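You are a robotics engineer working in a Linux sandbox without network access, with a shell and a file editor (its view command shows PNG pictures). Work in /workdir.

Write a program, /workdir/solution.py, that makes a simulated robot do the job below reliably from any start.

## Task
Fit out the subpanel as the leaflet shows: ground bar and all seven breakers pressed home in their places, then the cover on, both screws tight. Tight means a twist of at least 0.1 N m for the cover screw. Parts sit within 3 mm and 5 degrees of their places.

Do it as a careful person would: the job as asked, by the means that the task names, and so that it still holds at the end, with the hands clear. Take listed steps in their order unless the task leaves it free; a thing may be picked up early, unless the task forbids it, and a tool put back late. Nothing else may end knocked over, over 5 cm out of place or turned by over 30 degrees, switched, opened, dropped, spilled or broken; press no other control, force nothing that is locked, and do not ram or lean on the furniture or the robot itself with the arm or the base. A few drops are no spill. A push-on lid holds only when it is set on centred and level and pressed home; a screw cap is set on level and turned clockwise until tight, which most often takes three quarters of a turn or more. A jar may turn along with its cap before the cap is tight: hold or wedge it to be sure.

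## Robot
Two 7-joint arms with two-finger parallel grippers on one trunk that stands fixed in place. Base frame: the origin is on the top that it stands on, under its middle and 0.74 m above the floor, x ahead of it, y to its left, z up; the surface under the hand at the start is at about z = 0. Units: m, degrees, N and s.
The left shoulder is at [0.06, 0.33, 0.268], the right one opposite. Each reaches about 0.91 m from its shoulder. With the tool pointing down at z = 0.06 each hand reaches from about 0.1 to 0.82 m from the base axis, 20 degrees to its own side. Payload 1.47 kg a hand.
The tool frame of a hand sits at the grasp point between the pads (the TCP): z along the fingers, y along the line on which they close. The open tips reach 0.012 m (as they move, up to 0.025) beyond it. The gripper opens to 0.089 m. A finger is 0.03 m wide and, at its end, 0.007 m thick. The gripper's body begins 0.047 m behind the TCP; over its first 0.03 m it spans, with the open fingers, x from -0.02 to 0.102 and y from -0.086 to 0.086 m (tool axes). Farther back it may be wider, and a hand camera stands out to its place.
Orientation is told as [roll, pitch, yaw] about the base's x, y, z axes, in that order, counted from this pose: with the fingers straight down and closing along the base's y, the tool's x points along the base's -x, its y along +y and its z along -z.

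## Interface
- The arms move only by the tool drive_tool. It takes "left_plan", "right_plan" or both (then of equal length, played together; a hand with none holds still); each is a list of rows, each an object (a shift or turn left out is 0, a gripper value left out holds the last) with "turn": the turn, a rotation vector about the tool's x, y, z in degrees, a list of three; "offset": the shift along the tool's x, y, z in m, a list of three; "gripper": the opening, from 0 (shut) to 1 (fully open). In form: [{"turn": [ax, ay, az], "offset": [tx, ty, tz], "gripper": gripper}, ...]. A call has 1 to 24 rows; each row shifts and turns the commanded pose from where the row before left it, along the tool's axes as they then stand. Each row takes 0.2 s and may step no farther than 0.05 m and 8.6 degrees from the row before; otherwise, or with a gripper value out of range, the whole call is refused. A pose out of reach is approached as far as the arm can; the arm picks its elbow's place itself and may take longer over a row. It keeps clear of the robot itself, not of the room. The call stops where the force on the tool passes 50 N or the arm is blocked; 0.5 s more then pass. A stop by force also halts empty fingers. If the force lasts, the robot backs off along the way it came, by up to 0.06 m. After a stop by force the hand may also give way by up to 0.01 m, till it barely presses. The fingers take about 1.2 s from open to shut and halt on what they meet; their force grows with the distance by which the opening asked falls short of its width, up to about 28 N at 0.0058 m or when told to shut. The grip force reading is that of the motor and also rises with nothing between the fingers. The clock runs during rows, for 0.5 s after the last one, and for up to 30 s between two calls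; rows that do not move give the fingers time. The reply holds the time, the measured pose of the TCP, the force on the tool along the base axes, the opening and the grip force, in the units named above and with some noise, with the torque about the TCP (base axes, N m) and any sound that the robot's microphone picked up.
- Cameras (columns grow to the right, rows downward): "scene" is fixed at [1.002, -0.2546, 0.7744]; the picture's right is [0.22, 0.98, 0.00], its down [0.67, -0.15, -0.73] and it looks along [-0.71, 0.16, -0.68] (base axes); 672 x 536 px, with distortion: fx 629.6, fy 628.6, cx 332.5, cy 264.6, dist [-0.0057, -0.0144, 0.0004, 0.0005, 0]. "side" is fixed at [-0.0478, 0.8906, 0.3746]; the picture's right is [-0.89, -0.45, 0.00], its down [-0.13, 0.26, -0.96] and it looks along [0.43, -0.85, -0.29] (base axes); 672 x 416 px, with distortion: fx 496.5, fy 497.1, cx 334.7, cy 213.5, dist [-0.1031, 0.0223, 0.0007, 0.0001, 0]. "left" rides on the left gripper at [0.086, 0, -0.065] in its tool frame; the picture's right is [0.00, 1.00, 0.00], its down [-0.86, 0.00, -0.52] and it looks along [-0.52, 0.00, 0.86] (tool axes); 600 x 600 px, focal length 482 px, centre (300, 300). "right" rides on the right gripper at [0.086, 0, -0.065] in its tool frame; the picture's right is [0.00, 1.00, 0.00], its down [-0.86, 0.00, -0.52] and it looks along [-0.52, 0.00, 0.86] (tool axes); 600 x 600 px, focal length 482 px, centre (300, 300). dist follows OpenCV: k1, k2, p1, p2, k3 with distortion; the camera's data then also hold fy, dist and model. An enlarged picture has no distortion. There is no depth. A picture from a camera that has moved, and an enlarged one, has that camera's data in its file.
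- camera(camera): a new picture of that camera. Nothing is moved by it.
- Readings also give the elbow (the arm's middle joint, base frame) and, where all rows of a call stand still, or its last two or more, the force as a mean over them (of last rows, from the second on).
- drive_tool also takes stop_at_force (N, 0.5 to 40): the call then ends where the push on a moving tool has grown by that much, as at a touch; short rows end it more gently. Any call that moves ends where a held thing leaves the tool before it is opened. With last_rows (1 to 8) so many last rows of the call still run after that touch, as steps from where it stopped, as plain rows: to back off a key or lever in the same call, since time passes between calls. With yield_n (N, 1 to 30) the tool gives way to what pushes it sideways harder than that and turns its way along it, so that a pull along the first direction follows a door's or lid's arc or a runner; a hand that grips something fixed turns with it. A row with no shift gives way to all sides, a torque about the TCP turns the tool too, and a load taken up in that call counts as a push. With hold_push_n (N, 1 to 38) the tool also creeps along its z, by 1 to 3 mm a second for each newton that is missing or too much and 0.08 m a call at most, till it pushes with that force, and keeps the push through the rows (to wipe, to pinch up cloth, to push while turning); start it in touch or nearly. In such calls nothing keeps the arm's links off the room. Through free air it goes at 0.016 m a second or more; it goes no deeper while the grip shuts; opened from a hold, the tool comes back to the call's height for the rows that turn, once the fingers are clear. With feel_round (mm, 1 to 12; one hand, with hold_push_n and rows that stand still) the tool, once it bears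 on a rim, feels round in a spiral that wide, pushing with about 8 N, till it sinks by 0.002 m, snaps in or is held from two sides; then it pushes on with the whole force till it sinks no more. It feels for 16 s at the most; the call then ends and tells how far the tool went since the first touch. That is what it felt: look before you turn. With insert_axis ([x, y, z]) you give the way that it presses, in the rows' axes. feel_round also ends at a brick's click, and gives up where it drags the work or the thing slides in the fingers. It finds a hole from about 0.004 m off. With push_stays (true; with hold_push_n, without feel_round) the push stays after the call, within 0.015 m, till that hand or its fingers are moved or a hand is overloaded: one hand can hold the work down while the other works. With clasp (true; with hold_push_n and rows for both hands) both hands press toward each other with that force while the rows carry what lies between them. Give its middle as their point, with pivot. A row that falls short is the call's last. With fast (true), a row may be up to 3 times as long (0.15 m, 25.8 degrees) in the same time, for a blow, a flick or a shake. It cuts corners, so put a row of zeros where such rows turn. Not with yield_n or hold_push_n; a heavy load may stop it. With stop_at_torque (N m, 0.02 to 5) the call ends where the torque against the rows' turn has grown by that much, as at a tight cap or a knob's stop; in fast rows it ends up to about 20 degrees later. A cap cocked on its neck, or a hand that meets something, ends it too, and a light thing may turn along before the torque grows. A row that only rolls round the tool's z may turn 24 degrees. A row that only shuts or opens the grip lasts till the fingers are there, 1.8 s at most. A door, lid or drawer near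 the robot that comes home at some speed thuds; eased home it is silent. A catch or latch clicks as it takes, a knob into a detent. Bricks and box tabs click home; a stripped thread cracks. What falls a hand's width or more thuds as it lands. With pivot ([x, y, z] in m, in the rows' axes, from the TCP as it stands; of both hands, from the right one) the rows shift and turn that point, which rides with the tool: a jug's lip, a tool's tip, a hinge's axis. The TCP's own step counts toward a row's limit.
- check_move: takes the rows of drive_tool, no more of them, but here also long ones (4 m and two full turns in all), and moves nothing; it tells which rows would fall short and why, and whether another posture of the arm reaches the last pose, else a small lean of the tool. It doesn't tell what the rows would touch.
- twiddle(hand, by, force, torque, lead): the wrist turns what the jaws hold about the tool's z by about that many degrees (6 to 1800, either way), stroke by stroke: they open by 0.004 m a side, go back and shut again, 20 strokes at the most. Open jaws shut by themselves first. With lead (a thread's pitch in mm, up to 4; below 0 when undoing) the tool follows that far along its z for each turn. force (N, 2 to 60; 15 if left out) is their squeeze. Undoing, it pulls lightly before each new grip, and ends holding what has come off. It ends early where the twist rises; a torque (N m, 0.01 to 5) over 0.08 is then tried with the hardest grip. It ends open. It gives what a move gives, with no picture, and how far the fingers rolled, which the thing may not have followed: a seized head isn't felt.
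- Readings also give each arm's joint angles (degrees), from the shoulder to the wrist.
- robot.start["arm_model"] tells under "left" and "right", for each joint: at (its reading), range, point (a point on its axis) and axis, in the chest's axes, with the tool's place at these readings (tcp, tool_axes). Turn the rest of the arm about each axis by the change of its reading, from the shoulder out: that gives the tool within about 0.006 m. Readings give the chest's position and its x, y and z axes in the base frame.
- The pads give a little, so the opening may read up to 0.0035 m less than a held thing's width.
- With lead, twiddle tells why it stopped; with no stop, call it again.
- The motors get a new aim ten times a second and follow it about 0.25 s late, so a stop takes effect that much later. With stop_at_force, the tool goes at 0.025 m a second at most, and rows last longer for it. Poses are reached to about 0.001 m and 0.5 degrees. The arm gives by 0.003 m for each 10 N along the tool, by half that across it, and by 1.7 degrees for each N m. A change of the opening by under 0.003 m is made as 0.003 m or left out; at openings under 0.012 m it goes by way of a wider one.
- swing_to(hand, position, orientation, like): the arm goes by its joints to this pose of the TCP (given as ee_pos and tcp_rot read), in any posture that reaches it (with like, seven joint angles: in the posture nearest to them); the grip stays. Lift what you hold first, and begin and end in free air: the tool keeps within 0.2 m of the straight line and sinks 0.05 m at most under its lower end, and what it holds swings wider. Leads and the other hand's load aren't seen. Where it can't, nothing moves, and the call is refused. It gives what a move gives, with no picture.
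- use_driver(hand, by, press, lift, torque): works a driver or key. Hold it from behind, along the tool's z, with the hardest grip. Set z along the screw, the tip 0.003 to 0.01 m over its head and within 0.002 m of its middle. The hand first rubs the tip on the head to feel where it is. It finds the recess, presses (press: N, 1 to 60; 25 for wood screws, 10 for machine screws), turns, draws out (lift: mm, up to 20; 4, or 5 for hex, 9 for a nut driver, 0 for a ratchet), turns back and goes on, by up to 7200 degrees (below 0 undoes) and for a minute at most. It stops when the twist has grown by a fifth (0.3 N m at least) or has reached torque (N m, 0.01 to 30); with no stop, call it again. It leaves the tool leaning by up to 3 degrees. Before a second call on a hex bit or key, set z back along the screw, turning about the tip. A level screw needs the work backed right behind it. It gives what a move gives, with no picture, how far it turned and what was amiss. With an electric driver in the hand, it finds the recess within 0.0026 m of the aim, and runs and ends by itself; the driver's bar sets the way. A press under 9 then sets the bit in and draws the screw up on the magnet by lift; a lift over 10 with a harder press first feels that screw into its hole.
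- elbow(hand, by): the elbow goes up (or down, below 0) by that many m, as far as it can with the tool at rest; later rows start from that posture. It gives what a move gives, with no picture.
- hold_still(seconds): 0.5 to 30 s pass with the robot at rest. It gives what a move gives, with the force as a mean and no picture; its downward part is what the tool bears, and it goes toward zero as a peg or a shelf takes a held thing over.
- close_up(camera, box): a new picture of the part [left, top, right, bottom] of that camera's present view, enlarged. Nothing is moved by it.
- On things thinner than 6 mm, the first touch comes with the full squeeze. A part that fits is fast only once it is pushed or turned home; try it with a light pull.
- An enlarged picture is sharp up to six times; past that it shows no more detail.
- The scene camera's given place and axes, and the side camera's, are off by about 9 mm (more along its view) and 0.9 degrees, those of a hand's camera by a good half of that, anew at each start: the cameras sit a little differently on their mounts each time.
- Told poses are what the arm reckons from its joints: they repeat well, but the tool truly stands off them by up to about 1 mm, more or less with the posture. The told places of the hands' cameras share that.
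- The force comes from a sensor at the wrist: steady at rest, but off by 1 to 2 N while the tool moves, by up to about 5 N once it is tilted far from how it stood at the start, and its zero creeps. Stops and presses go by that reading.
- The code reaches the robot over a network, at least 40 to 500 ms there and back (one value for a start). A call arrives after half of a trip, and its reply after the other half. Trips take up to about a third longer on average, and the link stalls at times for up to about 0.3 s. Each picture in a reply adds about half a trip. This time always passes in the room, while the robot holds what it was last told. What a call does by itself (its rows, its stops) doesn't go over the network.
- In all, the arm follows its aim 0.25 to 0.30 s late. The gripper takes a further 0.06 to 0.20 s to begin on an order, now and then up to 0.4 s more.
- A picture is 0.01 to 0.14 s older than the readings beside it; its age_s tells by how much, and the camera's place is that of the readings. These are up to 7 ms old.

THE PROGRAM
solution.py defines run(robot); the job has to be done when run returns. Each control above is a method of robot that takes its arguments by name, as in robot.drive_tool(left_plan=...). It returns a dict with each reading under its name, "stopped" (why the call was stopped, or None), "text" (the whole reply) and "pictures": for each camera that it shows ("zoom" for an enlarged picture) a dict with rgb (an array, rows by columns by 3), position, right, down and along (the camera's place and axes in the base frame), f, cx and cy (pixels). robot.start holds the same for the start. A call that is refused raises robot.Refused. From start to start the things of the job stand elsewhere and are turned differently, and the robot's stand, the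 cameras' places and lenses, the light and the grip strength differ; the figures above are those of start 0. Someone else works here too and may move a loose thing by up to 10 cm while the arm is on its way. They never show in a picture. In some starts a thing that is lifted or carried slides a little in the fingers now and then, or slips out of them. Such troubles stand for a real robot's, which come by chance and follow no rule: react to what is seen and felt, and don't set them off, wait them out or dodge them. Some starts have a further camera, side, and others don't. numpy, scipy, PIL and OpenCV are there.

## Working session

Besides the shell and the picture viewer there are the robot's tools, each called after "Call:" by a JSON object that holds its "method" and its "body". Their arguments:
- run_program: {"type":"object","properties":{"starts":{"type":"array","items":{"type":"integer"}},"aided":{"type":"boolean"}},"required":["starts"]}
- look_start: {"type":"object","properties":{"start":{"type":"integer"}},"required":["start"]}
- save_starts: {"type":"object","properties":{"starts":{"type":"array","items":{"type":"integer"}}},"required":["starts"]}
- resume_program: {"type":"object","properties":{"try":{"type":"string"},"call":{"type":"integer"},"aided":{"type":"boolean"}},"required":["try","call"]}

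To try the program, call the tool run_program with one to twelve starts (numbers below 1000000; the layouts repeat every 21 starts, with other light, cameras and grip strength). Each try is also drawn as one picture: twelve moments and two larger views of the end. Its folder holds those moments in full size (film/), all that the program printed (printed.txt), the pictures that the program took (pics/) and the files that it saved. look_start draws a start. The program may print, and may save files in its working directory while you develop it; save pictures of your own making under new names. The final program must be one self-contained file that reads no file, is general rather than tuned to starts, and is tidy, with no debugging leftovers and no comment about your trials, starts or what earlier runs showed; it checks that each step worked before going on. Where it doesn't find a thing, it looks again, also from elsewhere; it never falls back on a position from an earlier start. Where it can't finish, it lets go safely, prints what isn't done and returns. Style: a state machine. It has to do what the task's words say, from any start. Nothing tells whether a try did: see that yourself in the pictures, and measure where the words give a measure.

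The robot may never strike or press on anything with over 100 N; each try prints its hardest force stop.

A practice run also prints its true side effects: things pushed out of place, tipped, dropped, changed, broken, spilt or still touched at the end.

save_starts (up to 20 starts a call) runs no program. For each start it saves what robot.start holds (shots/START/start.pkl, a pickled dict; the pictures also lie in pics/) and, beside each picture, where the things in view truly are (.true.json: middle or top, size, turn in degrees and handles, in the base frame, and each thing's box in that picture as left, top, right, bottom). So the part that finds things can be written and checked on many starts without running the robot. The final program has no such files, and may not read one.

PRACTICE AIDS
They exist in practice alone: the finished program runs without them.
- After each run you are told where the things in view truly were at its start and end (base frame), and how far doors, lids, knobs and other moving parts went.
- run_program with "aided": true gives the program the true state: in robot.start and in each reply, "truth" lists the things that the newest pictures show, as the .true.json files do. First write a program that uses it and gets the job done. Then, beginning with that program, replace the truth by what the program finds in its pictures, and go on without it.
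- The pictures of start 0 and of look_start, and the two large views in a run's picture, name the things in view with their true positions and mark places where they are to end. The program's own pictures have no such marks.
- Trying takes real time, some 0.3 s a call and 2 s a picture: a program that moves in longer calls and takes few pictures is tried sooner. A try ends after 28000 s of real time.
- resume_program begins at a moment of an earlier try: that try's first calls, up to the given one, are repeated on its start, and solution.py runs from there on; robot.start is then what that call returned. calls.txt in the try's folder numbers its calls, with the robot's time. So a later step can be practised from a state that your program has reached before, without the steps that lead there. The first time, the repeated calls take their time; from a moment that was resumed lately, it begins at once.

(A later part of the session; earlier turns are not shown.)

```bash
cd /workdir; cat dev/lg.sh; sed -n 283,338p dev/src/60_job.py; grep -n "^== \|^STATE\|^--" runs/042_start100/log.txt | head -5; head -30 runs/042_start100/log.txt | cut -c1-200
```

```text
#!/bin/bash
# lg.sh run [from-regex] : compact log
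sed -n "/${2:-^choose}/,\$p" /workdir/runs/$1/log.txt | grep -v "fit locate_load\|fit confirm\|fit find\|fit refresh\|^   line\|^recover\|^choose\|^inspect" | sed 's/the commanded pose.*//; s/the force on the tool changed by as much as was asked/force/; s/drive_tool//; s/ cpu .*//' | cut -c1-190
            return self.set_down
        if giver in self.fitters:
            if not giver.measure_grasp():
                return self.set_down
            if self.handling.holds.is_final(giver.grasp) and ways_to_seat(giver, self.step, [giver.grasp]):
                return self.carry
        grasps, _ = self.handling.onward(giver, giver.grasp)
        if not grasps or self.handovers > 6:
            return self.set_down
        self.handovers += 1
        posture, plan = plan_meeting(giver, taker, grasps)
        grasp, planned = plan.grasp, giver.grasp.G
        taker.grip(grasp.opening)
        giver.travel(posture)
        taker.travel(plan.posture, meeting=True)
        if not [viewer for viewer in (giver, taker) if viewer in self.fitters and giver.measure_grasp(viewer)]:
            return self.set_down
        if angle_between(planned, giver.grasp.G) > 15 or not beside(giver.grasp, [grasp], 1 * MM):
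            return self.regrip
        taker.close_in(giver.held @ grasp.G @ shift(z=-HOVER), giver.held @ grasp.G)
        taker.close_on(thing, grasp)
        taker.way_out, giver.way_out = None, giver.tool @ shift(z=-HOVER)
        giver.let_go()
        return self.regrip

    def set_down(self):
        """Lay the load down in the open, where it can be picked up in a better way."""
        hand = self.holder
        thing = hand.load
        for target, posture in places_to_set_down(hand)[:6]:
            hand.travel(posture)
            place = apply(target @ inverse(hand.grasp.G), thing.shape.middle)
            litter = clutter_near(place, hand.look(), self.world.blockers() + [(hand.held, thing.shape.boxes)])
            if Solids([(np.eye(4), litter)]).gap_to_points(place) > thing.shape.radius + 0.025:
                hand.way_out = raised(target, HOVER + 0.02)
                hand.feel(raised(target, 4 * MM))
                hand.feel(raised(target, -1 * MM), 2.0, 1 * MM)
                self.world.loose.append(hand.let_go())
                thing.T, self.last_seen = thing.shape.settled(thing.T), place
                return self.choose
        raise Setback(f"there is no room to set the {thing.name} down")

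    # ---- Fitting a part

    def panel_in(self, shots, thing):
        """The panel's pose as these pictures show it. Errors of arm and camera are then the same for the thing."""
        panel = self.world.panel
        return fit(panel.shape, panel.T, shots, STANDING, radii=NEAR, others=[thing.solid])[0]

    def aim(self):
        """Look at the load and at its seat. Gives the tool's pose that seats it."""
        hand = self.seating.hand
        thing, shot = hand.load, hand.measure_grasp()
        if not shot or not self.handling.holds.is_final(hand.grasp):
            raise Setback(f"the {thing.name} has shifted in the {hand.name} hand")
        panel = self.world.panel.T if thing.kind == "cover" else self.panel_in([shot], thing)     # the cover hides it
find_panel call 0 t 0 cpu 1
survey call 8 t 17 cpu 4
calibrate call 25 t 55 cpu 8
   calib left [295.5 239.8  -0.5] r[-0.  -0.1  0. ] 0.97 [ 1.7 -2.2  9.5] r[ 0.2 -0.9 -0.2]
   calib right [295.  240.2   0.3] r[-0. -0. -0.] 0.97 [ 0.4 -4.1 -0. ] r[ 0.  -0.6  0.5]
   take_stock cover [[368.0, -87.0, 11.0, 0.0]]
   take_stock red [[52.0, 439.0, 26.0, 0.2]]
   take_stock yellow [[159.0, 530.0, 12.0, 0.5], [70.0, 651.0, 12.0, 0.5], [398.0, 512.0, 12.0, 1.0]]
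   take_stock blue [[283.0, 636.0, 12.0, 1.0], [223.0, 409.0, 12.0, 0.4]]
   take_stock green [[295.0, 516.0, 12.0, 0.6]]
   take_stock bar [[527.0, 622.0, 6.0, 0.2]]
   take_stock block [[158.0, 368.0, 7.0, 0.0]]
   take_stock screw [[408.0, 330.0, 4.0, 0.0], [160.0, 88.0, 4.0, 0.0]]
choose call 52 t 103 cpu 33
inspect call 52 t 103 cpu 34
   fit confirm bar pic54 share 1.00 d[-0.  -0.3 -0. ] a0.0
   fit confirm bar pic54 share 0.43 d[0.1 1.9 0. ] a0.2
   fit confirm bar pic54 share 1.00 d[-0.  -0.3 -0. ] a0.0
   fit confirm bar pic54 share 0.57 d[0.1 1.9 0. ] a0.2
pick call 54 t 128 cpu 34
   REFUSED 55 swing_to {'hand': 'left', 'position': [0.494, 0.641, 0.087], 'orientation': [0.0, 0.001, 149.16], 'like': [-35.605, 22.321, 0.01, 112.321, 0.002, 45.366, -66.456]} swing_to was refused: 
   [56] check_move left {} ['every row is in reach'] F None z 0 o None
   fit pick bar pic59 share 0.94 d[ 0.7 -0.5 -0. ] a0.1
   line left left [ 0.1  0.4 -0.4] a0.4
   line left left [0.3 0.3 0.9] a0.1
   line left left [-0.5 -0.5 -0.2] a0.1
   feel left left [-0.5 -0.5 -0.2] a0.1 F[ 0.2 -0.1  0.1]
   close_on left bar 16.1/16.0 at [495.1 641.1  26.8] lean 0 G [-20.8  38.    8. ] r[-90.   0. -90.] F[0.1 0.1 0.2]
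   line left left [0.3 0.8 0.2] a0.1
regrip call 64 t 148 cpu 35
```

```bash
cd /workdir/dev; cat src/42_search.py src/43_hunt.py
```

```text
# ------------------------------------------------------------------------------------------------
# Searching pictures for things
# ------------------------------------------------------------------------------------------------

class TopView:
    """A level grid over an area ([low, high] in x and y), onto which pictures are laid."""

    def __init__(self, area, height, cell):
        self.origin, self.cell = np.r_[area[0], height], cell
        self.size = tuple(np.round((np.asarray(area[1]) - area[0]) / cell).astype(int).tolist())

    def points(self, columns, rows):
        return self.origin + self.cell * np.stack([columns, rows, 0 * rows], -1)

    def lay(self, shot, image, blockers):
        """The image on the grid, and where on it no blocker is in front or behind."""
        camera = shot.camera
        lens = np.array([[shot.focal, 0, shot.centre[0] - 0.5], [0, shot.focal, shot.centre[1] - 0.5], [0, 0, 1]])
        grid = np.array([(self.cell, 0, 0), (0, self.cell, 0), self.origin - camera[:3, 3]]).T
        image = blurred(image, 0.4 * self.cell * shot.focal / max(camera[2, 3] - self.origin[2], 0.1))
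        laid = cv2.warpPerspective(image, lens @ camera[:3, :3].T @ grid, self.size,
                                   flags=cv2.INTER_LINEAR | cv2.WARP_INVERSE_MAP, borderMode=cv2.BORDER_REPLICATE)
        stride = max(4 * MM / self.cell, 1.0)
        probes = self.points(*np.meshgrid(*(np.linspace(0, n - 1, int(n / stride)) for n in self.size)))
        pixels = shot.project(probes)
        seen = shot.inside(pixels, 4)
        seen[seen] = shot.sees(shot.on_level(pixels[seen], 0.5 * MM), blockers)
        return laid, cv2.resize(seen.astype(np.float32), self.size) > 0.9


def screw_outline():
    """Its ends count most, as they tell a screw from a piece of a screwdriver's shaft."""
    corner = np.array([(-12, -2.5), (8, -2.5), (7.7, -5.2), (12, -5.2), (12, 5.2), (7.7, 5.2), (8, 2.5), (-12, 2.5)])
    corner = np.c_[corner, np.full(8, 5.5)] * MM
    spacings = np.array([2, 1, 2, 1.2, 2, 1, 2, 0.6]) * MM
    return np.vstack([line_marks(a, b, spacing, np.cross((0, 0, 1), b - a) / np.linalg.norm(b - a))
                      for a, b, spacing in zip(corner, np.roll(corner, -1, 0), spacings)])


class Outline(NamedTuple):
    """How a kind of thing is told from above."""
    marks: np.ndarray       # its level edges, with the way to the side where `feature` is higher
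    cell: float
    yaws: range
    least: float            # the score from which a match counts
    lies: tuple = ()        # (axis upward, added yaw) of the poses that are then fitted and compared
    feature: str = "cool"


OUTLINES = {
    "panel": Outline(rectangle_marks(-82, 82, -135, 135, 58, 10, 1), 5 * MM, range(0, 180, 3), 0.6),
    "cover": Outline(np.vstack([rectangle_marks(-86, 86, -139, 139, 2, 10, 1),
                                rectangle_marks(-21.7, 21.7, -112.5, 112.5, 2, 10, -1)]), 5 * MM, range(0, 180, 3), 0.45,
                     (("+z", 0), ("+z", 180))),
    "bar": Outline(rectangle_marks(-7, 7, -55, 55, 13, 4, 1), 2.5 * MM, range(0, 180, 4), 0.65,
                   (("+z", 0), ("-z", 0), ("+x", 0), ("-x", 0))),
    "screw": Outline(screw_outline(), 1.2 * MM, range(0, 360, 10), 0.6),
    "leaflet": Outline(line_marks((0, -0.21, 0), (0, 0.21, 0), 8 * MM, (1, 0, 0)), 5 * MM, range(-30, 31), 0.75),
    "block": Outline(np.vstack([rectangle_marks(-45, 45, -16, 16, 14, 5, 1), circle_marks(-22, 0, 14, 3.5, 12, -1),
                                circle_marks(22, 0, 14, 3.5, 12, -1)]), 2 * MM, range(0, 180, 5), 0.55, (), "bright"),
}


def match_outline(outline, shots, area, blockers, count):
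    """The best places, as (score, x, y, yaw), where the pictures show this outline."""
    marks, cell = outline.marks, outline.cell
    reach = int(np.linalg.norm(marks[:, :2], axis=1).max() / cell) + 2
    view = TopView(area + [[-reach * cell], [reach * cell]], marks[0, 2], cell)
    total, views = 0, 0
    for shot in shots:
        laid, seen = view.lay(shot, getattr(shot, outline.feature), blockers)
        slope = np.dstack(np.gradient(blurred(laid, 0.7))[::-1])
        total += seen[..., None] * slope / np.sqrt((slope ** 2).sum(-1, keepdims=True) + 0.03 ** 2)
        views += seen[..., None]
    field = (total / np.maximum(views, 1)).astype(np.float32)
    best, best_yaw = -1.0, 0
    for yaw in outline.yaws:
        spin = turn("z", yaw)[:2, :2].T
        columns, rows = np.round(marks[:, :2] @ spin / cell).astype(int).T + reach
        kernel = np.zeros((2 * reach + 1, 2 * reach + 1, 2), np.float32)
        np.add.at(kernel, (rows, columns), marks[:, 6:8] @ spin / len(marks))
        score = cv2.matchTemplate(field, kernel, cv2.TM_CCORR)
        best, best_yaw = np.maximum(score, best), np.where(score > best, yaw, best_yaw)
    found = []
    while len(found) < count and best.max() > outline.least:
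        row, column = np.unravel_index(best.argmax(), best.shape)
        x, y, _ = view.points(column + reach, row + reach)
        found.append((float(best[row, column]), x, y, float(best_yaw[row, column])))
        cv2.circle(best, (int(column), int(row)), reach, -1.0, -1)
    return found


def ramp(value, width):
    return np.clip(value / width, -1, 1)


def breaker_evidence(shot, colour):
    """For each pixel, from -1 to 1: is it a breaker's dark body, and is it a cap of this colour?"""
    red, green, blue = np.moveaxis(shot.level, -1, 0)
    tests = {"red": (red - green - 0.55, 0.5 - green + blue), "yellow": (2 * green - red - blue - 0.45, red - green + 0.1),
             "blue": (blue - red - 0.38, blue - green - 0.12), "green": (green - red - 0.22, green - blue - 0.1)}
    cap = ramp(np.minimum(*tests[colour]), 0.1)
    body = ramp(shot.inky - np.percentile(shot.inky[::4, ::4], 25) - 0.75, 0.35)
    return np.dstack([np.minimum(body, -cap), cap])


def silhouette(shape, T, shot, view, origin, size):
    """Where a breaker's dark parts and its cap would show on a patch of the grid."""
    mask = np.zeros((size, size, 2), np.float32)
    corners = shot.on_level(shot.project(apply(T, corners_of(shape.boxes))), view.origin[2])
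    corners = np.round(16 * ((corners - view.origin)[..., :2] / view.cell - origin)).astype(np.int32)
    eye_height = (shot.camera[:3, 3] - T[:3, 3]) @ T[:3, 2]
    for k in np.argsort(-np.abs(np.clip(eye_height, *shape.boxes[:, :, 2].T) - eye_height)):
        cv2.fillConvexPoly(mask, cv2.convexHull(corners[k]), (0, 1) if k == 1 else (1, 0), shift=4)
    return mask


def agreement(colour, T, shots, blockers):
    """From -1 to 1: how well the pictures' colours bear out a breaker at this pose."""
    shape = SHAPES[colour]
    middle = apply(T, shape.middle)
    view = TopView(middle[:2] + [[-0.07], [0.07]], middle[2], 1 * MM)
    total, area = np.zeros(2), np.zeros(2)
    for shot in shots:
        laid, seen = view.lay(shot, breaker_evidence(shot, colour), blockers)
        mask = silhouette(shape, T, shot, view, 0, len(laid)) * seen[..., None]
        total += (mask * laid).sum((0, 1))
        area += mask.sum((0, 1))
    return total / np.maximum(area, 300)


def rough_breakers(colour, cap, shot, blockers, count=3):
    """The resting poses that best explain the colours round a cap seen at this place."""
    shape, size, slack = SHAPES[colour], 72, 6
    view = TopView(cap[:2] + [[-0.084], [0.084]], cap[2], 2 * MM)
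    laid, seen = view.lay(shot, breaker_evidence(shot, colour), blockers)
    laid = laid * seen[..., None] * np.float32((1, 3))
    found = []
    for up, yaws in (("-y", 360), ("+z", 180), ("+x", 360)):
        lies = []
        for yaw in range(0, yaws, 10):
            T = shape.resting(up, yaw=yaw)
            centre = apply(T, shape.boxes[1].mean(0))
            T = shift(*shot.on_level(shot.project(cap), centre[2]) - centre) @ T
            scores = cv2.matchTemplate(laid, silhouette(shape, T, shot, view, slack, size), cv2.TM_CCORR)
            _, score, _, place = cv2.minMaxLoc(scores)
            lies.append((score, shift(*(np.array(place) - slack) * view.cell) @ T))
        found += [lie for k, lie in enumerate(lies) if lie[0] >= max(lies[k - 1][0], lies[(k + 1) % len(lies)][0])]
    return [T for _, T in sorted(found, key=lambda lie: -lie[0])[:count]]


def find_breakers(colour, shots, area, others):
    """The poses of the breakers of this colour that rest in the area."""
    shape, blockers = SHAPES[colour], Solids(others)
    view = TopView(area, 0.025, 2 * MM)
    caps = []
    for shot in shots:
        laid, seen = view.lay(shot, breaker_evidence(shot, colour)[..., 1], blockers)
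        _, _, stats, centres = cv2.connectedComponentsWithStats(np.uint8(seen & (laid > 0)))
        caps += [(view.points(*centre), shot) for cells, centre in zip(stats[1:, 4], centres[1:]) if 60 < cells < 1500]
    found = []
    for cap, shot in sorted(caps, key=lambda c: np.linalg.norm(c[1].project(c[0]) - c[1].size / 2)):
        if Solids([(T, shape.boxes) for T in found]).hide(shot.on_level(shot.project(cap[None]), 0), shot.camera[:3, 3])[0]:
            continue
        witnesses = [s for s in shots if s.sees(cap[None], blockers)[0]]
        fits = [fit(shape, T, witnesses, others=others, radii=NEAR) for T in rough_breakers(colour, cap, shot, blockers)]
        T, share = max(fits, key=lambda result: result[1])
        colours = agreement(colour, T, witnesses, blockers)
        if share + colours.min() / 2 > 0.62:
            found.append(T)
    return found


def search(kind, shots, area, others, count=1):
    """The things of this kind that the pictures show in the area, the clearest first."""
    shape, outline = SHAPES[kind], OUTLINES.get(kind)
    if outline is None:
        poses = find_breakers(kind, shots, area, others)
    else:
        poses = []
        for _, x, y, yaw in match_outline(outline, shots, area, Solids(others), count + 2 * bool(outline.lies)):
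            lies = [shape.resting(up, x, y, yaw + more) for up, more in outline.lies]
            T, share = best_fit(shape, lies, shots, others) if lies else (shape.resting("+z", x, y, yaw), 1.0)
            if share > outline.least:
                poses.append(T)
    things = [Thing(kind, T) for T in poses[:count]]
    for thing in things:
        thing.settle(shots, others)
    return things


def clutter_near(place, shot, known):
    """Boxes round whatever the picture shows near this place that is neither bench nor a known thing."""
    view = TopView(place[:2] + [[-0.11], [0.11]], 1 * MM, 2 * MM)
    laid, seen = view.lay(shot, np.dstack([shot.inky, shot.level[..., 0] - shot.bright, shot.bright]), Solids(known))
    seen = cv2.erode(np.uint8(seen), np.ones((5, 5)))
    if not seen.any():
        return []
    inky, redness, bright = np.moveaxis(laid - np.median(laid[seen > 0], axis=0), -1, 0)
    foreign = seen * np.uint8((inky > 0.6) | ((redness > 0.35) & (bright > -0.8)))
    _, labels, stats, _ = cv2.connectedComponentsWithStats(foreign)
    foreign *= stats[labels, 4] > 18
    thick = cv2.morphologyEx(foreign, cv2.MORPH_OPEN, np.ones((7, 7)))
    boxes = []
    for mask, height in ((foreign - thick, 0.013), (thick, 0.033)):
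        for row, cells in enumerate(np.maximum(mask[0::2], mask[1::2])):
            for first, last in np.flatnonzero(np.diff(np.r_[0, cells, 0])).reshape(-1, 2):
                corners = view.points(np.array([first, last]) - 0.5, 2 * row + np.array([-0.5, 1.5]))
                boxes.append(np.c_[corners[:, :2], (0, height)])
    return boxes
# ------------------------------------------------------------------------------------------------
# Finding a thing that may lie in any way, from several sides
# ------------------------------------------------------------------------------------------------

def box_skin(box, spacing, tone, weight=1.0):
    """Rows of [point, normal times area, tone] spread over the faces of a box."""
    size = box[1] - box[0]
    counts = np.ceil(size / (spacing * MM)).astype(int)
    rows = []
    for axis, side in itertools.product(range(3), (0, 1)):
        shares = [[side] if k == axis else (np.arange(count) + 0.5) / count for k, count in enumerate(counts)]
        points = box[0] + np.array(list(itertools.product(*shares))) * size
        facing = np.eye(3)[axis] * (2 * side - 1) * weight * size.prod() / size[axis] / len(points)
        rows.append(np.c_[points, np.tile(np.r_[facing, tone], (len(points), 1))])
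    return np.vstack(rows)


def rod_skin(radius, low, high, rings, tone=0):
    """The same for an upright cylinder (mm)."""
    rows = []
    for angle, ring in itertools.product(np.arange(8) * np.pi / 4, np.arange(rings) + 0.5):
        outward = np.array((np.cos(angle + ring), np.sin(angle + ring), 0))
        area = np.pi * radius / 4 * (high - low) / rings
        rows.append(np.r_[radius * outward + (0, 0, low + ring / rings * (high - low)), area * MM * outward, tone / MM])
        rows += [np.r_[0.8 * radius * outward + (0, 0, z), 0, 0, way * np.pi * radius ** 2 / 8 * MM, tone / MM]
                 for z, way in ((low, -1), (high, 1)) if ring < 1]
    return np.array(rows) * MM


def skin_of(kind):
    """Points on a thing's surface. Tone 0 is that of its most telling colour."""
    boxes = SHAPES[kind].boxes
    if kind in BREAKERS:
        return np.vstack([box_skin(boxes[0], 15, 1, 0.35), box_skin(boxes[1], 8, 0), box_skin(boxes[2], 10, 1)])
    if kind == "screw":
        return np.vstack([rod_skin(2.7, 0, 20, 8), rod_skin(5.4, 20, 23.8, 2)])
    if kind == "driver":
        return np.vstack([rod_skin(12, 105, 126, 4), rod_skin(14.5, 130, 188, 6, 1), rod_skin(15, 192, 204, 3)])
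    if kind == "bar":
        return box_skin(boxes[0], 6, 0)
    return np.vstack([box_skin(box, 30, 0) for box in boxes[:-1]] + [box_skin(boxes[-1], 10, 1, 3)])


def tones_of(kind, shot, per_mm):
    """For each pixel and tone, from -1 to 1: does the picture show it?"""
    if kind in BREAKERS:
        return breaker_evidence(shot, kind)[..., ::-1]
    if kind == "driver":
        red, green, blue = np.moveaxis(shot.level, -1, 0)
        glow = red - green + (red - np.percentile(red[::4, ::4], 75)) / 4       # wood in shade is as warm, but darker
        orange = ramp(np.minimum(glow - 0.32, green - blue - 0.25), 0.1)
        return np.dstack([orange, np.minimum(breaker_evidence(shot, "red")[..., 0], -orange)])
    dark = ramp(shot.inky - np.percentile(shot.inky[::4, ::4], 25) - (1.9 if kind == "screw" else 1.2), 0.35)
    cool = ramp(shot.cool - np.percentile(shot.cool[::4, ::4], 15) - 0.2, 0.12)
    grey = np.minimum(cool, -dark)

    def standing_out(measure, within):
        return measure - np.maximum(blurred(measure, within * per_mm), -0.5) - 0.5

    if kind == "bar":           # in the panel's shade it is dark, yet lighter than what is round it
        lighter = ramp(blurred(shot.bright, 0.5 * per_mm) - blurred(shot.bright, 10 * per_mm) - 0.05, 0.1)
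        grey = np.maximum(standing_out(grey, 14), np.minimum(lighter, cool))
    elif kind == "screw":       # on the grey cover, only its glints give it away
        glints = blurred(np.abs(blurred(shot.bright, 0.3 * per_mm) - blurred(shot.bright, 1.2 * per_mm)), per_mm)
        on_grey = blurred(grey, 8 * per_mm) > 0.2
        grey = np.where(on_grey, standing_out(ramp(glints - 0.025, 0.015), 5), standing_out(grey, 5))
    return np.dstack([grey, dark])


def orange_spot(shots, area, blockers):
    """The place where these pictures show most of the screwdriver's colour; the middle of the area counts most."""
    view = TopView(area, 0.02, 4 * MM)
    laid, seen = np.float32([view.lay(shot, tones_of("driver", shot, 1)[..., 0], blockers) for shot in shots]).swapaxes(0, 1)
    orange = (seen * (laid > 0.5)).sum(0) / np.maximum(seen.sum(0), 1)
    away = np.linalg.norm(view.points(*np.meshgrid(*map(np.arange, view.size)))[..., :2] - area.mean(0), axis=2)
    return view.points(*cv2.minMaxLoc(blurred(orange, 3) * np.exp(-(away / 0.35) ** 2))[3])


def directions(count):
    """Unit vectors spread evenly over the sphere."""
    z, angle = np.linspace(-1, 1, count + 2)[1:-1], np.arange(count) * np.pi * (3 - 5 ** 0.5)
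    return np.c_[np.sqrt(1 - z ** 2) * np.cos(angle), np.sqrt(1 - z ** 2) * np.sin(angle), z]


SIGHTS = directions(400)


@functools.cache
def probes_of(kind):
    """A thing's skin, and for each of the SIGHTS the share of each of its points and the edge marks in view."""
    shape, skin = SHAPES[kind], skin_of(kind)
    own, areas, marks = Solids([(np.eye(4), shape.boxes)]), [], []
    for sight in SIGHTS:
        areas.append(np.maximum(skin[:, 3:6] @ sight, 0) * ~own.hide(skin[:, :3], sight))
        shown = shape.marks_from(shape.middle + 0.3 * sight)
        shown = shown[~own.hide(shown[:, :3], sight), :6]
        marks.append(shown[np.linspace(0, len(shown) - 1, 90).astype(int)])
    areas = np.array(areas) / np.sum(areas, axis=1).mean()
    return np.float32(skin[areas.any(0)]), np.float32(areas[:, areas.any(0)]), np.float32(marks)


class Witness:
    """A picture, made ready to rate many poses of one kind of thing at once."""

    def __init__(self, kind, shot, place, *known):
        self.kind, self.shot, self.camera = kind, shot, shot.camera
        self.per_mm = shot.focal * MM / np.linalg.norm(place - self.camera[:3, 3])
        rays = shot.rays(np.dstack(np.meshgrid(*((np.arange(150) + 0.5) * size / 150 for size in shot.size))))
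        depth = np.min([np.full((150, 150), 9), *(solids.first_hit(self.camera[:3, 3], rays) for solids in known)], axis=0)
        self.depth = cv2.resize(np.float32(depth), tuple(shot.size.tolist()), interpolation=cv2.INTER_NEAREST)
        self.tones = np.ascontiguousarray(tones_of(kind, shot, self.per_mm), np.float32)
        level = blurred(shot.level, max(0.3 * self.per_mm, 0.5))
        across, down = np.gradient(level, axis=1), np.gradient(level, axis=0)
        strength = (across ** 2 + down ** 2).sum(-1, keepdims=True) + 3 * (0.025 / max(self.per_mm / 2, 1)) ** 2
        self.edges = np.dstack([(across ** 2 - down ** 2).sum(-1), 2 * (across * down).sum(-1)]) / strength
        self.focus(1.0)

    def focus(self, blur):
        """Blur the picture's measures by this many mm."""
        self.soft_tones = blurred(self.tones, 0.5 * blur * self.per_mm)
        edges = blurred(self.edges, 0.5 * blur * self.per_mm) * np.sqrt(max(blur, 1))
        self.soft_edges = np.dstack([edges, np.ones_like(edges[..., 0])]).astype(np.float32)

    def lookup(self, image, local):
        """The image at points given in the camera's frame; zero where something known hides them."""
        pixels = local[..., :2] / np.maximum(local[..., 2:], 0.01) * self.shot.focal + self.shot.centre
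        seen = self.shot.inside(pixels) & (sample(self.depth, pixels) > local[..., 2] - 4 * MM)
        return sample(image, pixels) * seen[..., None]

    def rate(self, poses):
        """For each pose: how well the colours bear it out, how well the edges do, and how much of it is in view."""
        skin, areas, marks = probes_of(self.kind)
        T = np.float32(inverse(self.camera) @ poses)
        turned, moved = T[:, :3, :3].transpose(0, 2, 1), T[:, None, :3, 3]
        sight = ((-(turned @ T[:, :3, 3:])[..., 0] - SHAPES[self.kind].middle) @ SIGHTS.T).argmax(1)
        tones = self.lookup(self.soft_tones, skin[:, :3] @ turned + moved)
        colours = np.where(skin[:, 6] == 0, tones[..., 0], tones[..., 1]) * areas[sight]
        points, along = marks[sight, :, :3] @ turned + moved, marks[sight, :, 3:] @ turned
        u, v = np.moveaxis(along[..., :2] * points[..., 2:] - points[..., :2] * along[..., 2:], -1, 0)
        edges = self.lookup(self.soft_edges, points)
        aligned = (edges[..., 0] * (v * v - u * u) - edges[..., 1] * 2 * u * v) / (u * u + v * v + 1e-4)
        return np.c_[colours.sum(1), aligned.mean(1), edges[..., 2].mean(1)]


def held_screw(shot, T):
    """The pose of a screw in the fingers. One picture doesn't tell its distance, so it is sought across the view."""
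    middle = pose(shot.tool[:3, :3], apply(T, SHAPES["screw"].middle))
    witness = Witness("screw", shot, middle[:3, 3])
    witness.focus(0.4)
    across = np.cross((0, 1, 0), apply(inverse(middle), shot.camera[:3, 3]))
    across /= np.linalg.norm(across)
    slides, sides, tilts = np.mgrid[-7:7.1:0.2, -1:1.1:0.25, -12:13:4].reshape(3, -1)
    steps = np.tile(np.eye(4), (len(slides), 1, 1))
    steps[:, :3, :3] = Rotation.from_rotvec(np.outer(tilts, (0, 1, 0)), degrees=True).as_matrix()
    steps[:, :3, 3] = (np.outer(slides, across) + np.outer(sides, (0, 1, 0))) * MM
    poses = middle @ steps @ inverse(middle) @ T
    scores = witness.rate(poses)[:, 1] - 0.004 * np.abs(slides) - 0.01 * np.abs(tilts)
    return poses[scores.argmax()] if scores.max() > 0.42 else T


def screw_height(shots, panels, seat):
    """How far a screw stands above its seat, or None if the hole is empty. Each picture has its own pose of the panel."""
    steps, total = np.mgrid[-1:1.1:0.25, -1:1.1:0.25, -0.5:11:0.5].reshape(3, -1).T, 0
    for shot, panel in zip(shots, panels):
        poses = np.tile(panel[0] @ seat, (len(steps), 1, 1))
        witness = Witness("screw", shot, poses[0, :3, 3] + (0, 0, 0.025), Solids([panel]), shot.robot)
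        witness.focus(0.4)
        poses[:, :3, 3] += steps * MM
        total += witness.rate(poses)
    scores = total[:, 1] / np.maximum(total[:, 2], 0.3) - 0.03 * np.hypot(*steps[:, :2].T)
    return steps[scores.argmax(), 2] * MM if scores.max() > 0.38 else None


LEAST_RATING = {"screw": (0.3, 0.36), "bar": (0.15, 0.6), "cover": (0.0, 0.5)}        # of colours and of edges
FLAT = np.array((1, 1, 0, 0, 0, 1))     # the steps that leave a thing lying as it does


class Hunt:
    """A random search of an area for the pose of a thing that several pictures bear out best."""

    def __init__(self, kind, shots, area, robot, things):
        self.kind, self.shape, self.dice = kind, SHAPES[kind], np.random.default_rng(0)
        self.skin, self.area, self.shots, self.others = probes_of(kind)[0], area, shots, robot + things
        self.witnesses = [Witness(kind, shot, np.r_[area.mean(0), 0.03], Solids(self.others), shot.robot) for shot in shots]
        self.ground = TopView(area + [[-self.shape.radius], [self.shape.radius]], 1.0, 1.5 * MM)
        above = self.ground.points(*np.meshgrid(*map(np.arange, self.ground.size)))
        self.heights = np.float32(np.maximum(1 - Solids(things).first_hit(above, np.broadcast_to((0, 0, -1), above.shape)), 0))

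    def level_under(self, points):
        """The height of the bench, or of what is known to stand on it."""
        return sample(self.heights, (points[..., :2] - self.ground.origin[:2]) / self.ground.cell + 0.5)

    def rate(self, poses):
        points = self.skin[:, :3] @ poses[:, :3, :3].transpose(0, 2, 1) + poses[:, None, :3, 3]
        sunk = np.clip((self.level_under(points) - points[..., 2]) / (4 * MM) - 0.5, 0, 1).mean(1)
        return np.mean([witness.rate(poses)[:, :2].sum(1) for witness in self.witnesses], axis=0) - 3 * sunk

    def telling_points(self, poses):
        """For each pose, the way from its origin to some point of the telling colour."""
        return np.einsum("nij,nj->ni", poses[:, :3, :3], self.dice.choice(self.skin[self.skin[:, 6] == 0, :3], len(poses)))

    def anyhow(self, count=20000):
        """Poses, turned at random, that have a point of the telling colour where most pictures show that."""
        places = self.dice.uniform(np.r_[self.area[0], 0], np.r_[self.area[1], 0.05], (400, 1000, 3))
        places[..., 2] *= min(self.shape.radius / 0.03, 2.0)
        places[..., 2] += self.level_under(places)
        votes = np.mean([witness.lookup(witness.tones, apply(inverse(witness.camera), places))[..., 0]
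                         for witness in self.witnesses], axis=0)
        chance = np.exp(7 * votes.ravel().astype(float))
        angles = self.dice.uniform((0, np.cos(np.radians(self.shape.steepest)), 0), (2 * np.pi, 1, 2 * np.pi), (count, 3))
        angles[:, 1] = np.arccos(angles[:, 1])
        poses = np.tile(np.eye(4), (count, 1, 1))
        poses[:, :3, :3] = Rotation.from_euler("ZYZ", angles).as_matrix()
        poses[:, :3, 3] = self.dice.choice(places.reshape(-1, 3), count, p=chance / chance.sum()) - self.telling_points(poses)
        return poses

    def climb(self, poses, free=1):
        """Let the poses take random steps uphill, ever fewer of them on ever sharper pictures. Gives the best."""
        size = min(self.shape.radius / 0.05, 1.5)
        for count, blur, rounds in ((600, 8, 12), (250, 4, 25), (80, 2, 50), (25, 1, 80)):
            for witness in self.witnesses:
                witness.focus(blur * size)
            scores = np.concatenate([self.rate(poses[k:k + 2000]) for k in range(0, len(poses), 2000)])
            best = np.argsort(-scores)[:count]
            poses, scores, count = poses[best], scores[best], len(best)
            for _ in range(rounds):
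                steps = self.dice.normal(size=(count, 6)) * self.dice.uniform(0.1, 1, (count, 1)) ** 2 * free * blur * size * MM
                pivots, tried = self.telling_points(poses), poses.copy()
                spins = Rotation.from_rotvec(3 * steps[:, 3:] / self.shape.radius).as_matrix()
                tried[:, :3, :3] = spins @ poses[:, :3, :3]
                tried[:, :3, 3] += 1.5 * steps[:, :3] + pivots - np.einsum("nij,nj->ni", spins, pivots)
                rated = self.rate(tried)
                better = rated > scores
                poses[better], scores[better] = tried[better], rated[better]
        return self.shape.plain(poses[scores.argmax()])

    def polish(self, T, free=1):
        """The best pose near this one, or None if the pictures don't bear that out."""
        T = self.climb(np.repeat(self.shape.lookalikes(T) if free is not FLAT else [T], 20, axis=0), free)
        if self.kind != "screw":
            sigma = spread(4, 4, 4, 5, 5, 5) * np.maximum(free, 0.01)
            T = fit(self.shape, T, self.shots, sigma, radii=WIDE if self.kind == "cover" else NEAR, others=self.others)[0]
        colours, edges, views = self.support(T)
        least = LEAST_RATING.get(self.kind, (0.48, 0.5))
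        return T if colours > least[0] and edges > least[1] and views > 0.4 * min(len(self.shots), 3) else None

    def support(self, T):
        """How well colours and edges bear out this pose, and in how many pictures it is in view."""
        for witness in self.witnesses:
            witness.focus(min(self.shape.radius / 0.05, 1.0))
        poses = np.array([T @ shift(z=z) for z in (0, -0.02, 0.02)])
        (colours, edges, views), *beyond = sum(witness.rate(poses) for witness in self.witnesses)
        if self.kind == "screw":        # a piece of a screwdriver's shaft would go on at one end
            colours -= max(beyond[0][0], beyond[1][0])
        return colours / max(views, 0.1), edges / max(views, 0.1), views

    def find(self):
        """The thing, or None. If it nearly rests on something level, it is taken to do so."""
        attempts = (self.polish(self.climb(self.anyhow())) for _ in range(3))
        T = next((T for T in attempts if T is not None), None)
        if T is None:
            return None
        thing = Thing(self.kind, T)
        rest = raised(self.shape.settled(T), float(self.level_under(apply(T, self.skin[None, :, :3])).max()))
        if np.abs(apply(rest, self.skin[:, :3]) - apply(T, self.skin[:, :3])).max() < (5 if self.kind == "driver" else 1.9) * MM:
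            thing.T = rest if self.kind == "screw" else best_fit(self.shape, self.shape.lookalikes(rest), self.shots, self.others)[0]
        thing.settle(self.shots, self.others)
        return thing
```

```bash
cd /workdir; dev/lg.sh 042_start100 "Done: cover" | grep -v "^   feel\|fit \|REFUSED\|check_move" | head -150 | cut -c1-170; grep -c "^set_down" runs/042_start100/log.txt; grep -c "^pick" runs/042_start100/log.txt
```

```text
>> Done: cover on the box.
examine call 612 t 1063
   polish screw pics[615, 617, 621] NONE [0.36, 0.23, 3.0] at [160.7  83.6  11.8] tilt 74
   polish screw pics[615, 617, 621] NONE [0.31, 0.2, 3.0] at [160.7  84.3  11.7] tilt 75
   polish screw pics[615, 617, 621] NONE [0.38, 0.21, 3.0] at [160.7  83.9  12. ] tilt 73
>> Setback: the screw is not where it was seen.
search call 621 t 1081
   polish screw pics[623, 625, 629] ok [1.19, 0.59, 3.0] at [145.  238.5   3.8] tilt 81
examine call 629 t 1105
   swing off left [  72.  -78.  -27.  134.  -41.   75. -106.] [-51.  19.  14.   3.  49. -14. -41.]
   polish screw pics[636, 640, 644] ok [1.22, 0.58, 3.0] at [145.  238.3   4.7] tilt 80
pick call 645 t 1137
   polish screw pics[650] ok [1.27, 0.6, 1.0] at [145.  238.1   4.2] tilt 81
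   close_on left screw 4.8/5.2 at [145.5 238.8  29.5] lean 30 G [-25.7   0.   14.7] r[180.   51.3 180. ] F[-0.4  0.4  0. ]
regrip call 655 t 1162
   locate_load left by left d[ 0. -0. -0.] a0.0 trust 0.0
set_down call 656 t 1162
   [662]  left {'stop_at_force': 2.0} ["stopped in row 1 (left hand): force; 
examine call 664 t 1177
   polish screw pics[670, 676, 678] ok [1.18, 0.61, 3.0] at [200.2  -9.9   3.3] tilt 82
pick call 679 t 1204
   polish screw pics[682] ok [1.09, 0.59, 1.0] at [200.2 -10.2   4.3] tilt 81
   [684]  left {'stop_at_force': 4.0} ["stopped in row 16 (left hand): force; 
   close_on left screw 4.8/5.2 at [206.6   0.6  25.5] lean 0 G [-23.4   0.    2.3] r[-180.   -81.3   -0. ] F[ 0.4 -0.2  0.2]
regrip call 686 t 1222
   locate_load left by left d[-0. -0. -0.] a0.0 trust 0.0
set_down call 687 t 1222
   [694]  left {'stop_at_force': 2.0} ["stopped in row 1 (left hand): force; 
examine call 696 t 1236
   polish screw pics[699, 704, 706] ok [1.16, 0.59, 3.0] at [259.9 -39.2   4.4] tilt 76
pick call 707 t 1254
   polish screw pics[710] ok [1.04, 0.62, 1.0] at [259.7 -38.4   4.3] tilt 81
   [712]  right {'stop_at_force': 4.0} ["stopped in row 16 (right hand): force; 
   close_on right screw 10.3/10.5 at [259.3 -59.7  25.3] lean 0 G [-18.6   0.   35.5] r[180.   81.3 180. ] F[-0.4 -1.2 -0.3]
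regrip call 714 t 1273
   locate_load right by right d[ 0.3 -0.   0.3] a0.0 trust 0.0
set_down call 715 t 1273
examine call 722 t 1284
   polish screw pics[725, 730, 732] ok [1.14, 0.69, 3.0] at [259.5 -69.8   3.5] tilt 82
pick call 733 t 1302
   polish screw pics[736] ok [0.86, 0.76, 1.0] at [259.5 -70.4   4.3] tilt 81
   close_on left screw 10.3/10.5 at [259.6 -91.2  26. ] lean 0 G [-18.6   0.   35.5] r[180.  -81.3   0. ] F[ 0.5 -0.3  0. ]
regrip call 741 t 1321
   locate_load left by left d[-0.2  0.  -0.3] a0.0 trust 0.0
set_down call 742 t 1321
   [746]  left {'stop_at_force': 2.0} ["stopped in row 6 (left hand): force; 
examine call 748 t 1332
   polish screw pics[751, 756, 758] ok [1.11, 0.59, 3.0] at [260.5 -99.3   3.9] tilt 77
pick call 759 t 1349
   polish screw pics[765] ok [1.0, 0.75, 1.0] at [260.1 -99.5   4.2] tilt 81
   close_on left screw 10.8/10.5 at [ 259.4 -120.    27.2] lean 1 G [-18.6   0.   35.5] r[180.  -81.3   0. ] F[ 0.9 -0.2 -0.2]
regrip call 770 t 1375
   locate_load left by left d[ 0.4 -0.   0.5] a0.0 trust 0.0
set_down call 771 t 1375
   [775]  left {'stop_at_force': 2.0} ["stopped in row 5 (left hand): force; 
examine call 777 t 1386
   polish screw pics[780, 782, 787] ok [1.03, 0.62, 3.0] at [ 260.4 -129.     4.2] tilt 77
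pick call 788 t 1403
   polish screw pics[794] ok [1.09, 0.74, 1.0] at [ 260.1 -129.1    4.3] tilt 81
   close_on left screw 10.3/10.5 at [ 259.8 -149.2   27. ] lean 0 G [-18.6   0.   35.5] r[180.  -81.3   0. ] F[ 0.7 -0.2 -0.3]
regrip call 799 t 1430
   locate_load left by left d[ 0.7 -0.   1. ] a0.0 trust 0.0
set_down call 800 t 1430
examine call 807 t 1442
   polish screw pics[810, 812, 817] ok [1.19, 0.62, 3.0] at [ 259.5 -159.5    3.1] tilt 82
pick call 818 t 1459
   polish screw pics[825] ok [1.07, 0.69, 1.0] at [ 260.  -160.     4.3] tilt 81
   close_on left screw 10.3/10.5 at [ 270.5 -177.9   26.4] lean 0 G [-18.6   0.   35.5] r[180.  -81.3   0. ] F[ 0.6  0.  -0.2]
regrip call 830 t 1488
   locate_load left by left d[ 0.2 -0.3  0.3] a0.0 trust 0.0
set_down call 831 t 1488
   [836]  left {'stop_at_force': 2.0} ["stopped in row 1 (left hand): force; 
examine call 838 t 1499
   polish screw pics[841, 843, 848] ok [1.2, 0.58, 3.0] at [ 259.2 -159.4    3.1] tilt 79
pick call 849 t 1517
   polish screw pics[855] ok [1.03, 0.6, 1.0] at [ 259.2 -159.4    4.2] tilt 81
   close_on left screw 10.8/10.5 at [ 269.7 -177.2   26.9] lean 0 G [-18.6   0.   35.5] r[180.   81.3 180. ] F[ 0.6  0.2 -0.2]
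regrip call 860 t 1543
   locate_load left by left d[ 0.8 -0.2  0.6] a0.0 trust 0.0
set_down call 861 t 1543
   [866]  left {'stop_at_force': 2.0} ["stopped in row 5 (left hand): force; 
examine call 868 t 1557
   polish screw pics[871, 873, 878] ok [1.13, 0.65, 3.0] at [ 261.3 -159.6    3.5] tilt 82
pick call 879 t 1574
   polish screw pics[885] ok [1.01, 0.58, 1.0] at [ 261.9 -160.     4.2] tilt 81
   close_on left screw 10.8/10.5 at [ 272.2 -141.8   26.2] lean 0 G [-18.6   0.   35.5] r[180.   81.3 180. ] F[ 0.9 -0.3 -0.2]
regrip call 890 t 1601
   locate_load left by left d[0.8 0.2 0.6] a0.0 trust 0.0
set_down call 891 t 1601
examine call 897 t 1612
   polish screw pics[900, 902, 907] ok [1.06, 0.63, 3.0] at [ 260.2 -129.4    3.5] tilt 82
pick call 908 t 1630
   polish screw pics[911] ok [0.82, 0.65, 1.0] at [ 260.1 -129.     4.3] tilt 81
   close_on right screw 10.3/10.5 at [ 270.7 -111.9   26.6] lean 0 G [-18.6   0.   35.5] r[180.  -81.3   0. ] F[-0.8 -1.2 -1. ]
regrip call 916 t 1649
   locate_load right by right d[0.4 0.  0.5] a0.0 trust 0.0
set_down call 917 t 1649
   [921]  right {'stop_at_force': 2.0} ["stopped in row 5 (right hand): force; 
examine call 923 t 1660
   polish screw pics[926, 931, 933] ok [1.08, 0.59, 3.0] at [ 260.  -100.     3.4] tilt 82
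pick call 934 t 1676
   polish screw pics[937] ok [0.84, 0.58, 1.0] at [ 260.  -100.5    4.2] tilt 81
   close_on left screw 10.3/10.5 at [270.4 -82.3  26.6] lean 0 G [-18.6   0.   35.5] r[180.   81.3 180. ] F[ 0.9 -0.3  0.1]
regrip call 942 t 1695
   locate_load left by left d[0.6 0.2 0.5] a0.0 trust 0.0
set_down call 943 t 1695
   [947]  left {'stop_at_force': 2.0} ["stopped in row 6 (left hand): force; 
examine call 949 t 1706
   polish screw pics[952, 957, 959] ok [1.05, 0.61, 3.0] at [260.5 -70.1   3.7] tilt 82
pick call 960 t 1724
   polish screw pics[963] ok [0.85, 0.63, 1.0] at [260.7 -69.6   4.2] tilt 81
   close_on right screw 10.3/10.5 at [271.4 -51.9  26.9] lean 0 G [-18.6   0.   35.5] r[180.  -81.3   0. ] F[-0.7 -0.9 -1.1]
regrip call 968 t 1743
   locate_load right by right d[ 0.1 -0.   0.2] a0.0 trust 0.0
set_down call 969 t 1743
   [973]  right {'stop_at_force': 2.0} ["stopped in row 5 (right hand): force; 
examine call 975 t 1754
   polish screw pics[978, 983, 985] ok [1.11, 0.58, 3.0] at [259.6 -40.7   3.6] tilt 82
pick call 986 t 1771
   polish screw pics[989] ok [1.08, 0.56, 1.0] at [258.9 -41.1   4.2] tilt 81
   close_on left screw 10.8/10.5 at [269.5 -23.6  26.1] lean 0 G [-18.6   0.   35.5] r[180.   81.3 180. ] F[ 1.3 -0.5 -0.1]
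regrip call 994 t 1790
   locate_load left by left d[ 0.3 -0.3  0.3] a0.0 trust 0.0
set_down call 995 t 1790
   [1000]  left {'stop_at_force': 2.0} ["stopped in row 6 (left hand): force; 
examine call 1002 t 1802
   polish screw pics[1005, 1010, 1012] ok [1.13, 0.59, 3.0] at [260.3 -39.3   3.5] tilt 83
pick call 1013 t 1819
   polish screw pics[1016] ok [0.82, 0.62, 1.0] at [260.9 -38.4   4.2] tilt 81
   close_on right screw 10.3/10.5 at [270.2 -20.4  26.6] lean 0 G [-18.6   0.   35.5] r[180.  -81.3   0. ] F[-0.5 -1.2 -1.2]
regrip call 1020 t 1838
   locate_load right by right d[0.1 0.3 0.2] a0.0 trust 0.0
set_down call 1021 t 1838
   [1025]  right {'stop_at_force': 2.0} ["stopped in row 5 (right hand): force; 
examine call 1027 t 1848
   polish screw pics[1030, 1035, 1037] ok [1.15, 0.57, 3.0] at [260.1 -40.2   3.4] tilt 82
pick call 1038 t 1866
   polish screw pics[1041] ok [1.17, 0.64, 1.0] at [259.8 -40.6   4.2] tilt 81
   close_on left screw 10.8/10.5 at [260.2 -40.9  26.6] lean 0 G [-21.7   0.   15.2] r[180.   81.3 180. ] F[ 1.  -0.6 -0.1]
regrip call 1046 t 1885
   locate_load left by left d[0.4 0.3 0.4] a0.0 trust 0.0
set_down call 1047 t 1885
   [1051]  left {'stop_at_force': 2.0} ["stopped in row 5 (left hand): force; 
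examine call 1053 t 1896
   polish screw pics[1056, 1061, 1063] ok [1.13, 0.59, 3.0] at [260.3 -39.3   3.5] tilt 82
pick call 1064 t 1912
   polish screw pics[1067] ok [0.9, 0.59, 1.0] at [260.7 -38.8   4.2] tilt 81
   close_on right screw 10.3/10.5 at [260.8 -39.2  26.9] lean 0 G [-21.7   0.   15.2] r[-180.   -81.3   -0. ] F[-0.6 -0.9 -1.2]
regrip call 1072 t 1932
   locate_load right by right d[ 0.7 -0.2  0.7] a0.0 trust 0.0
325
341
```

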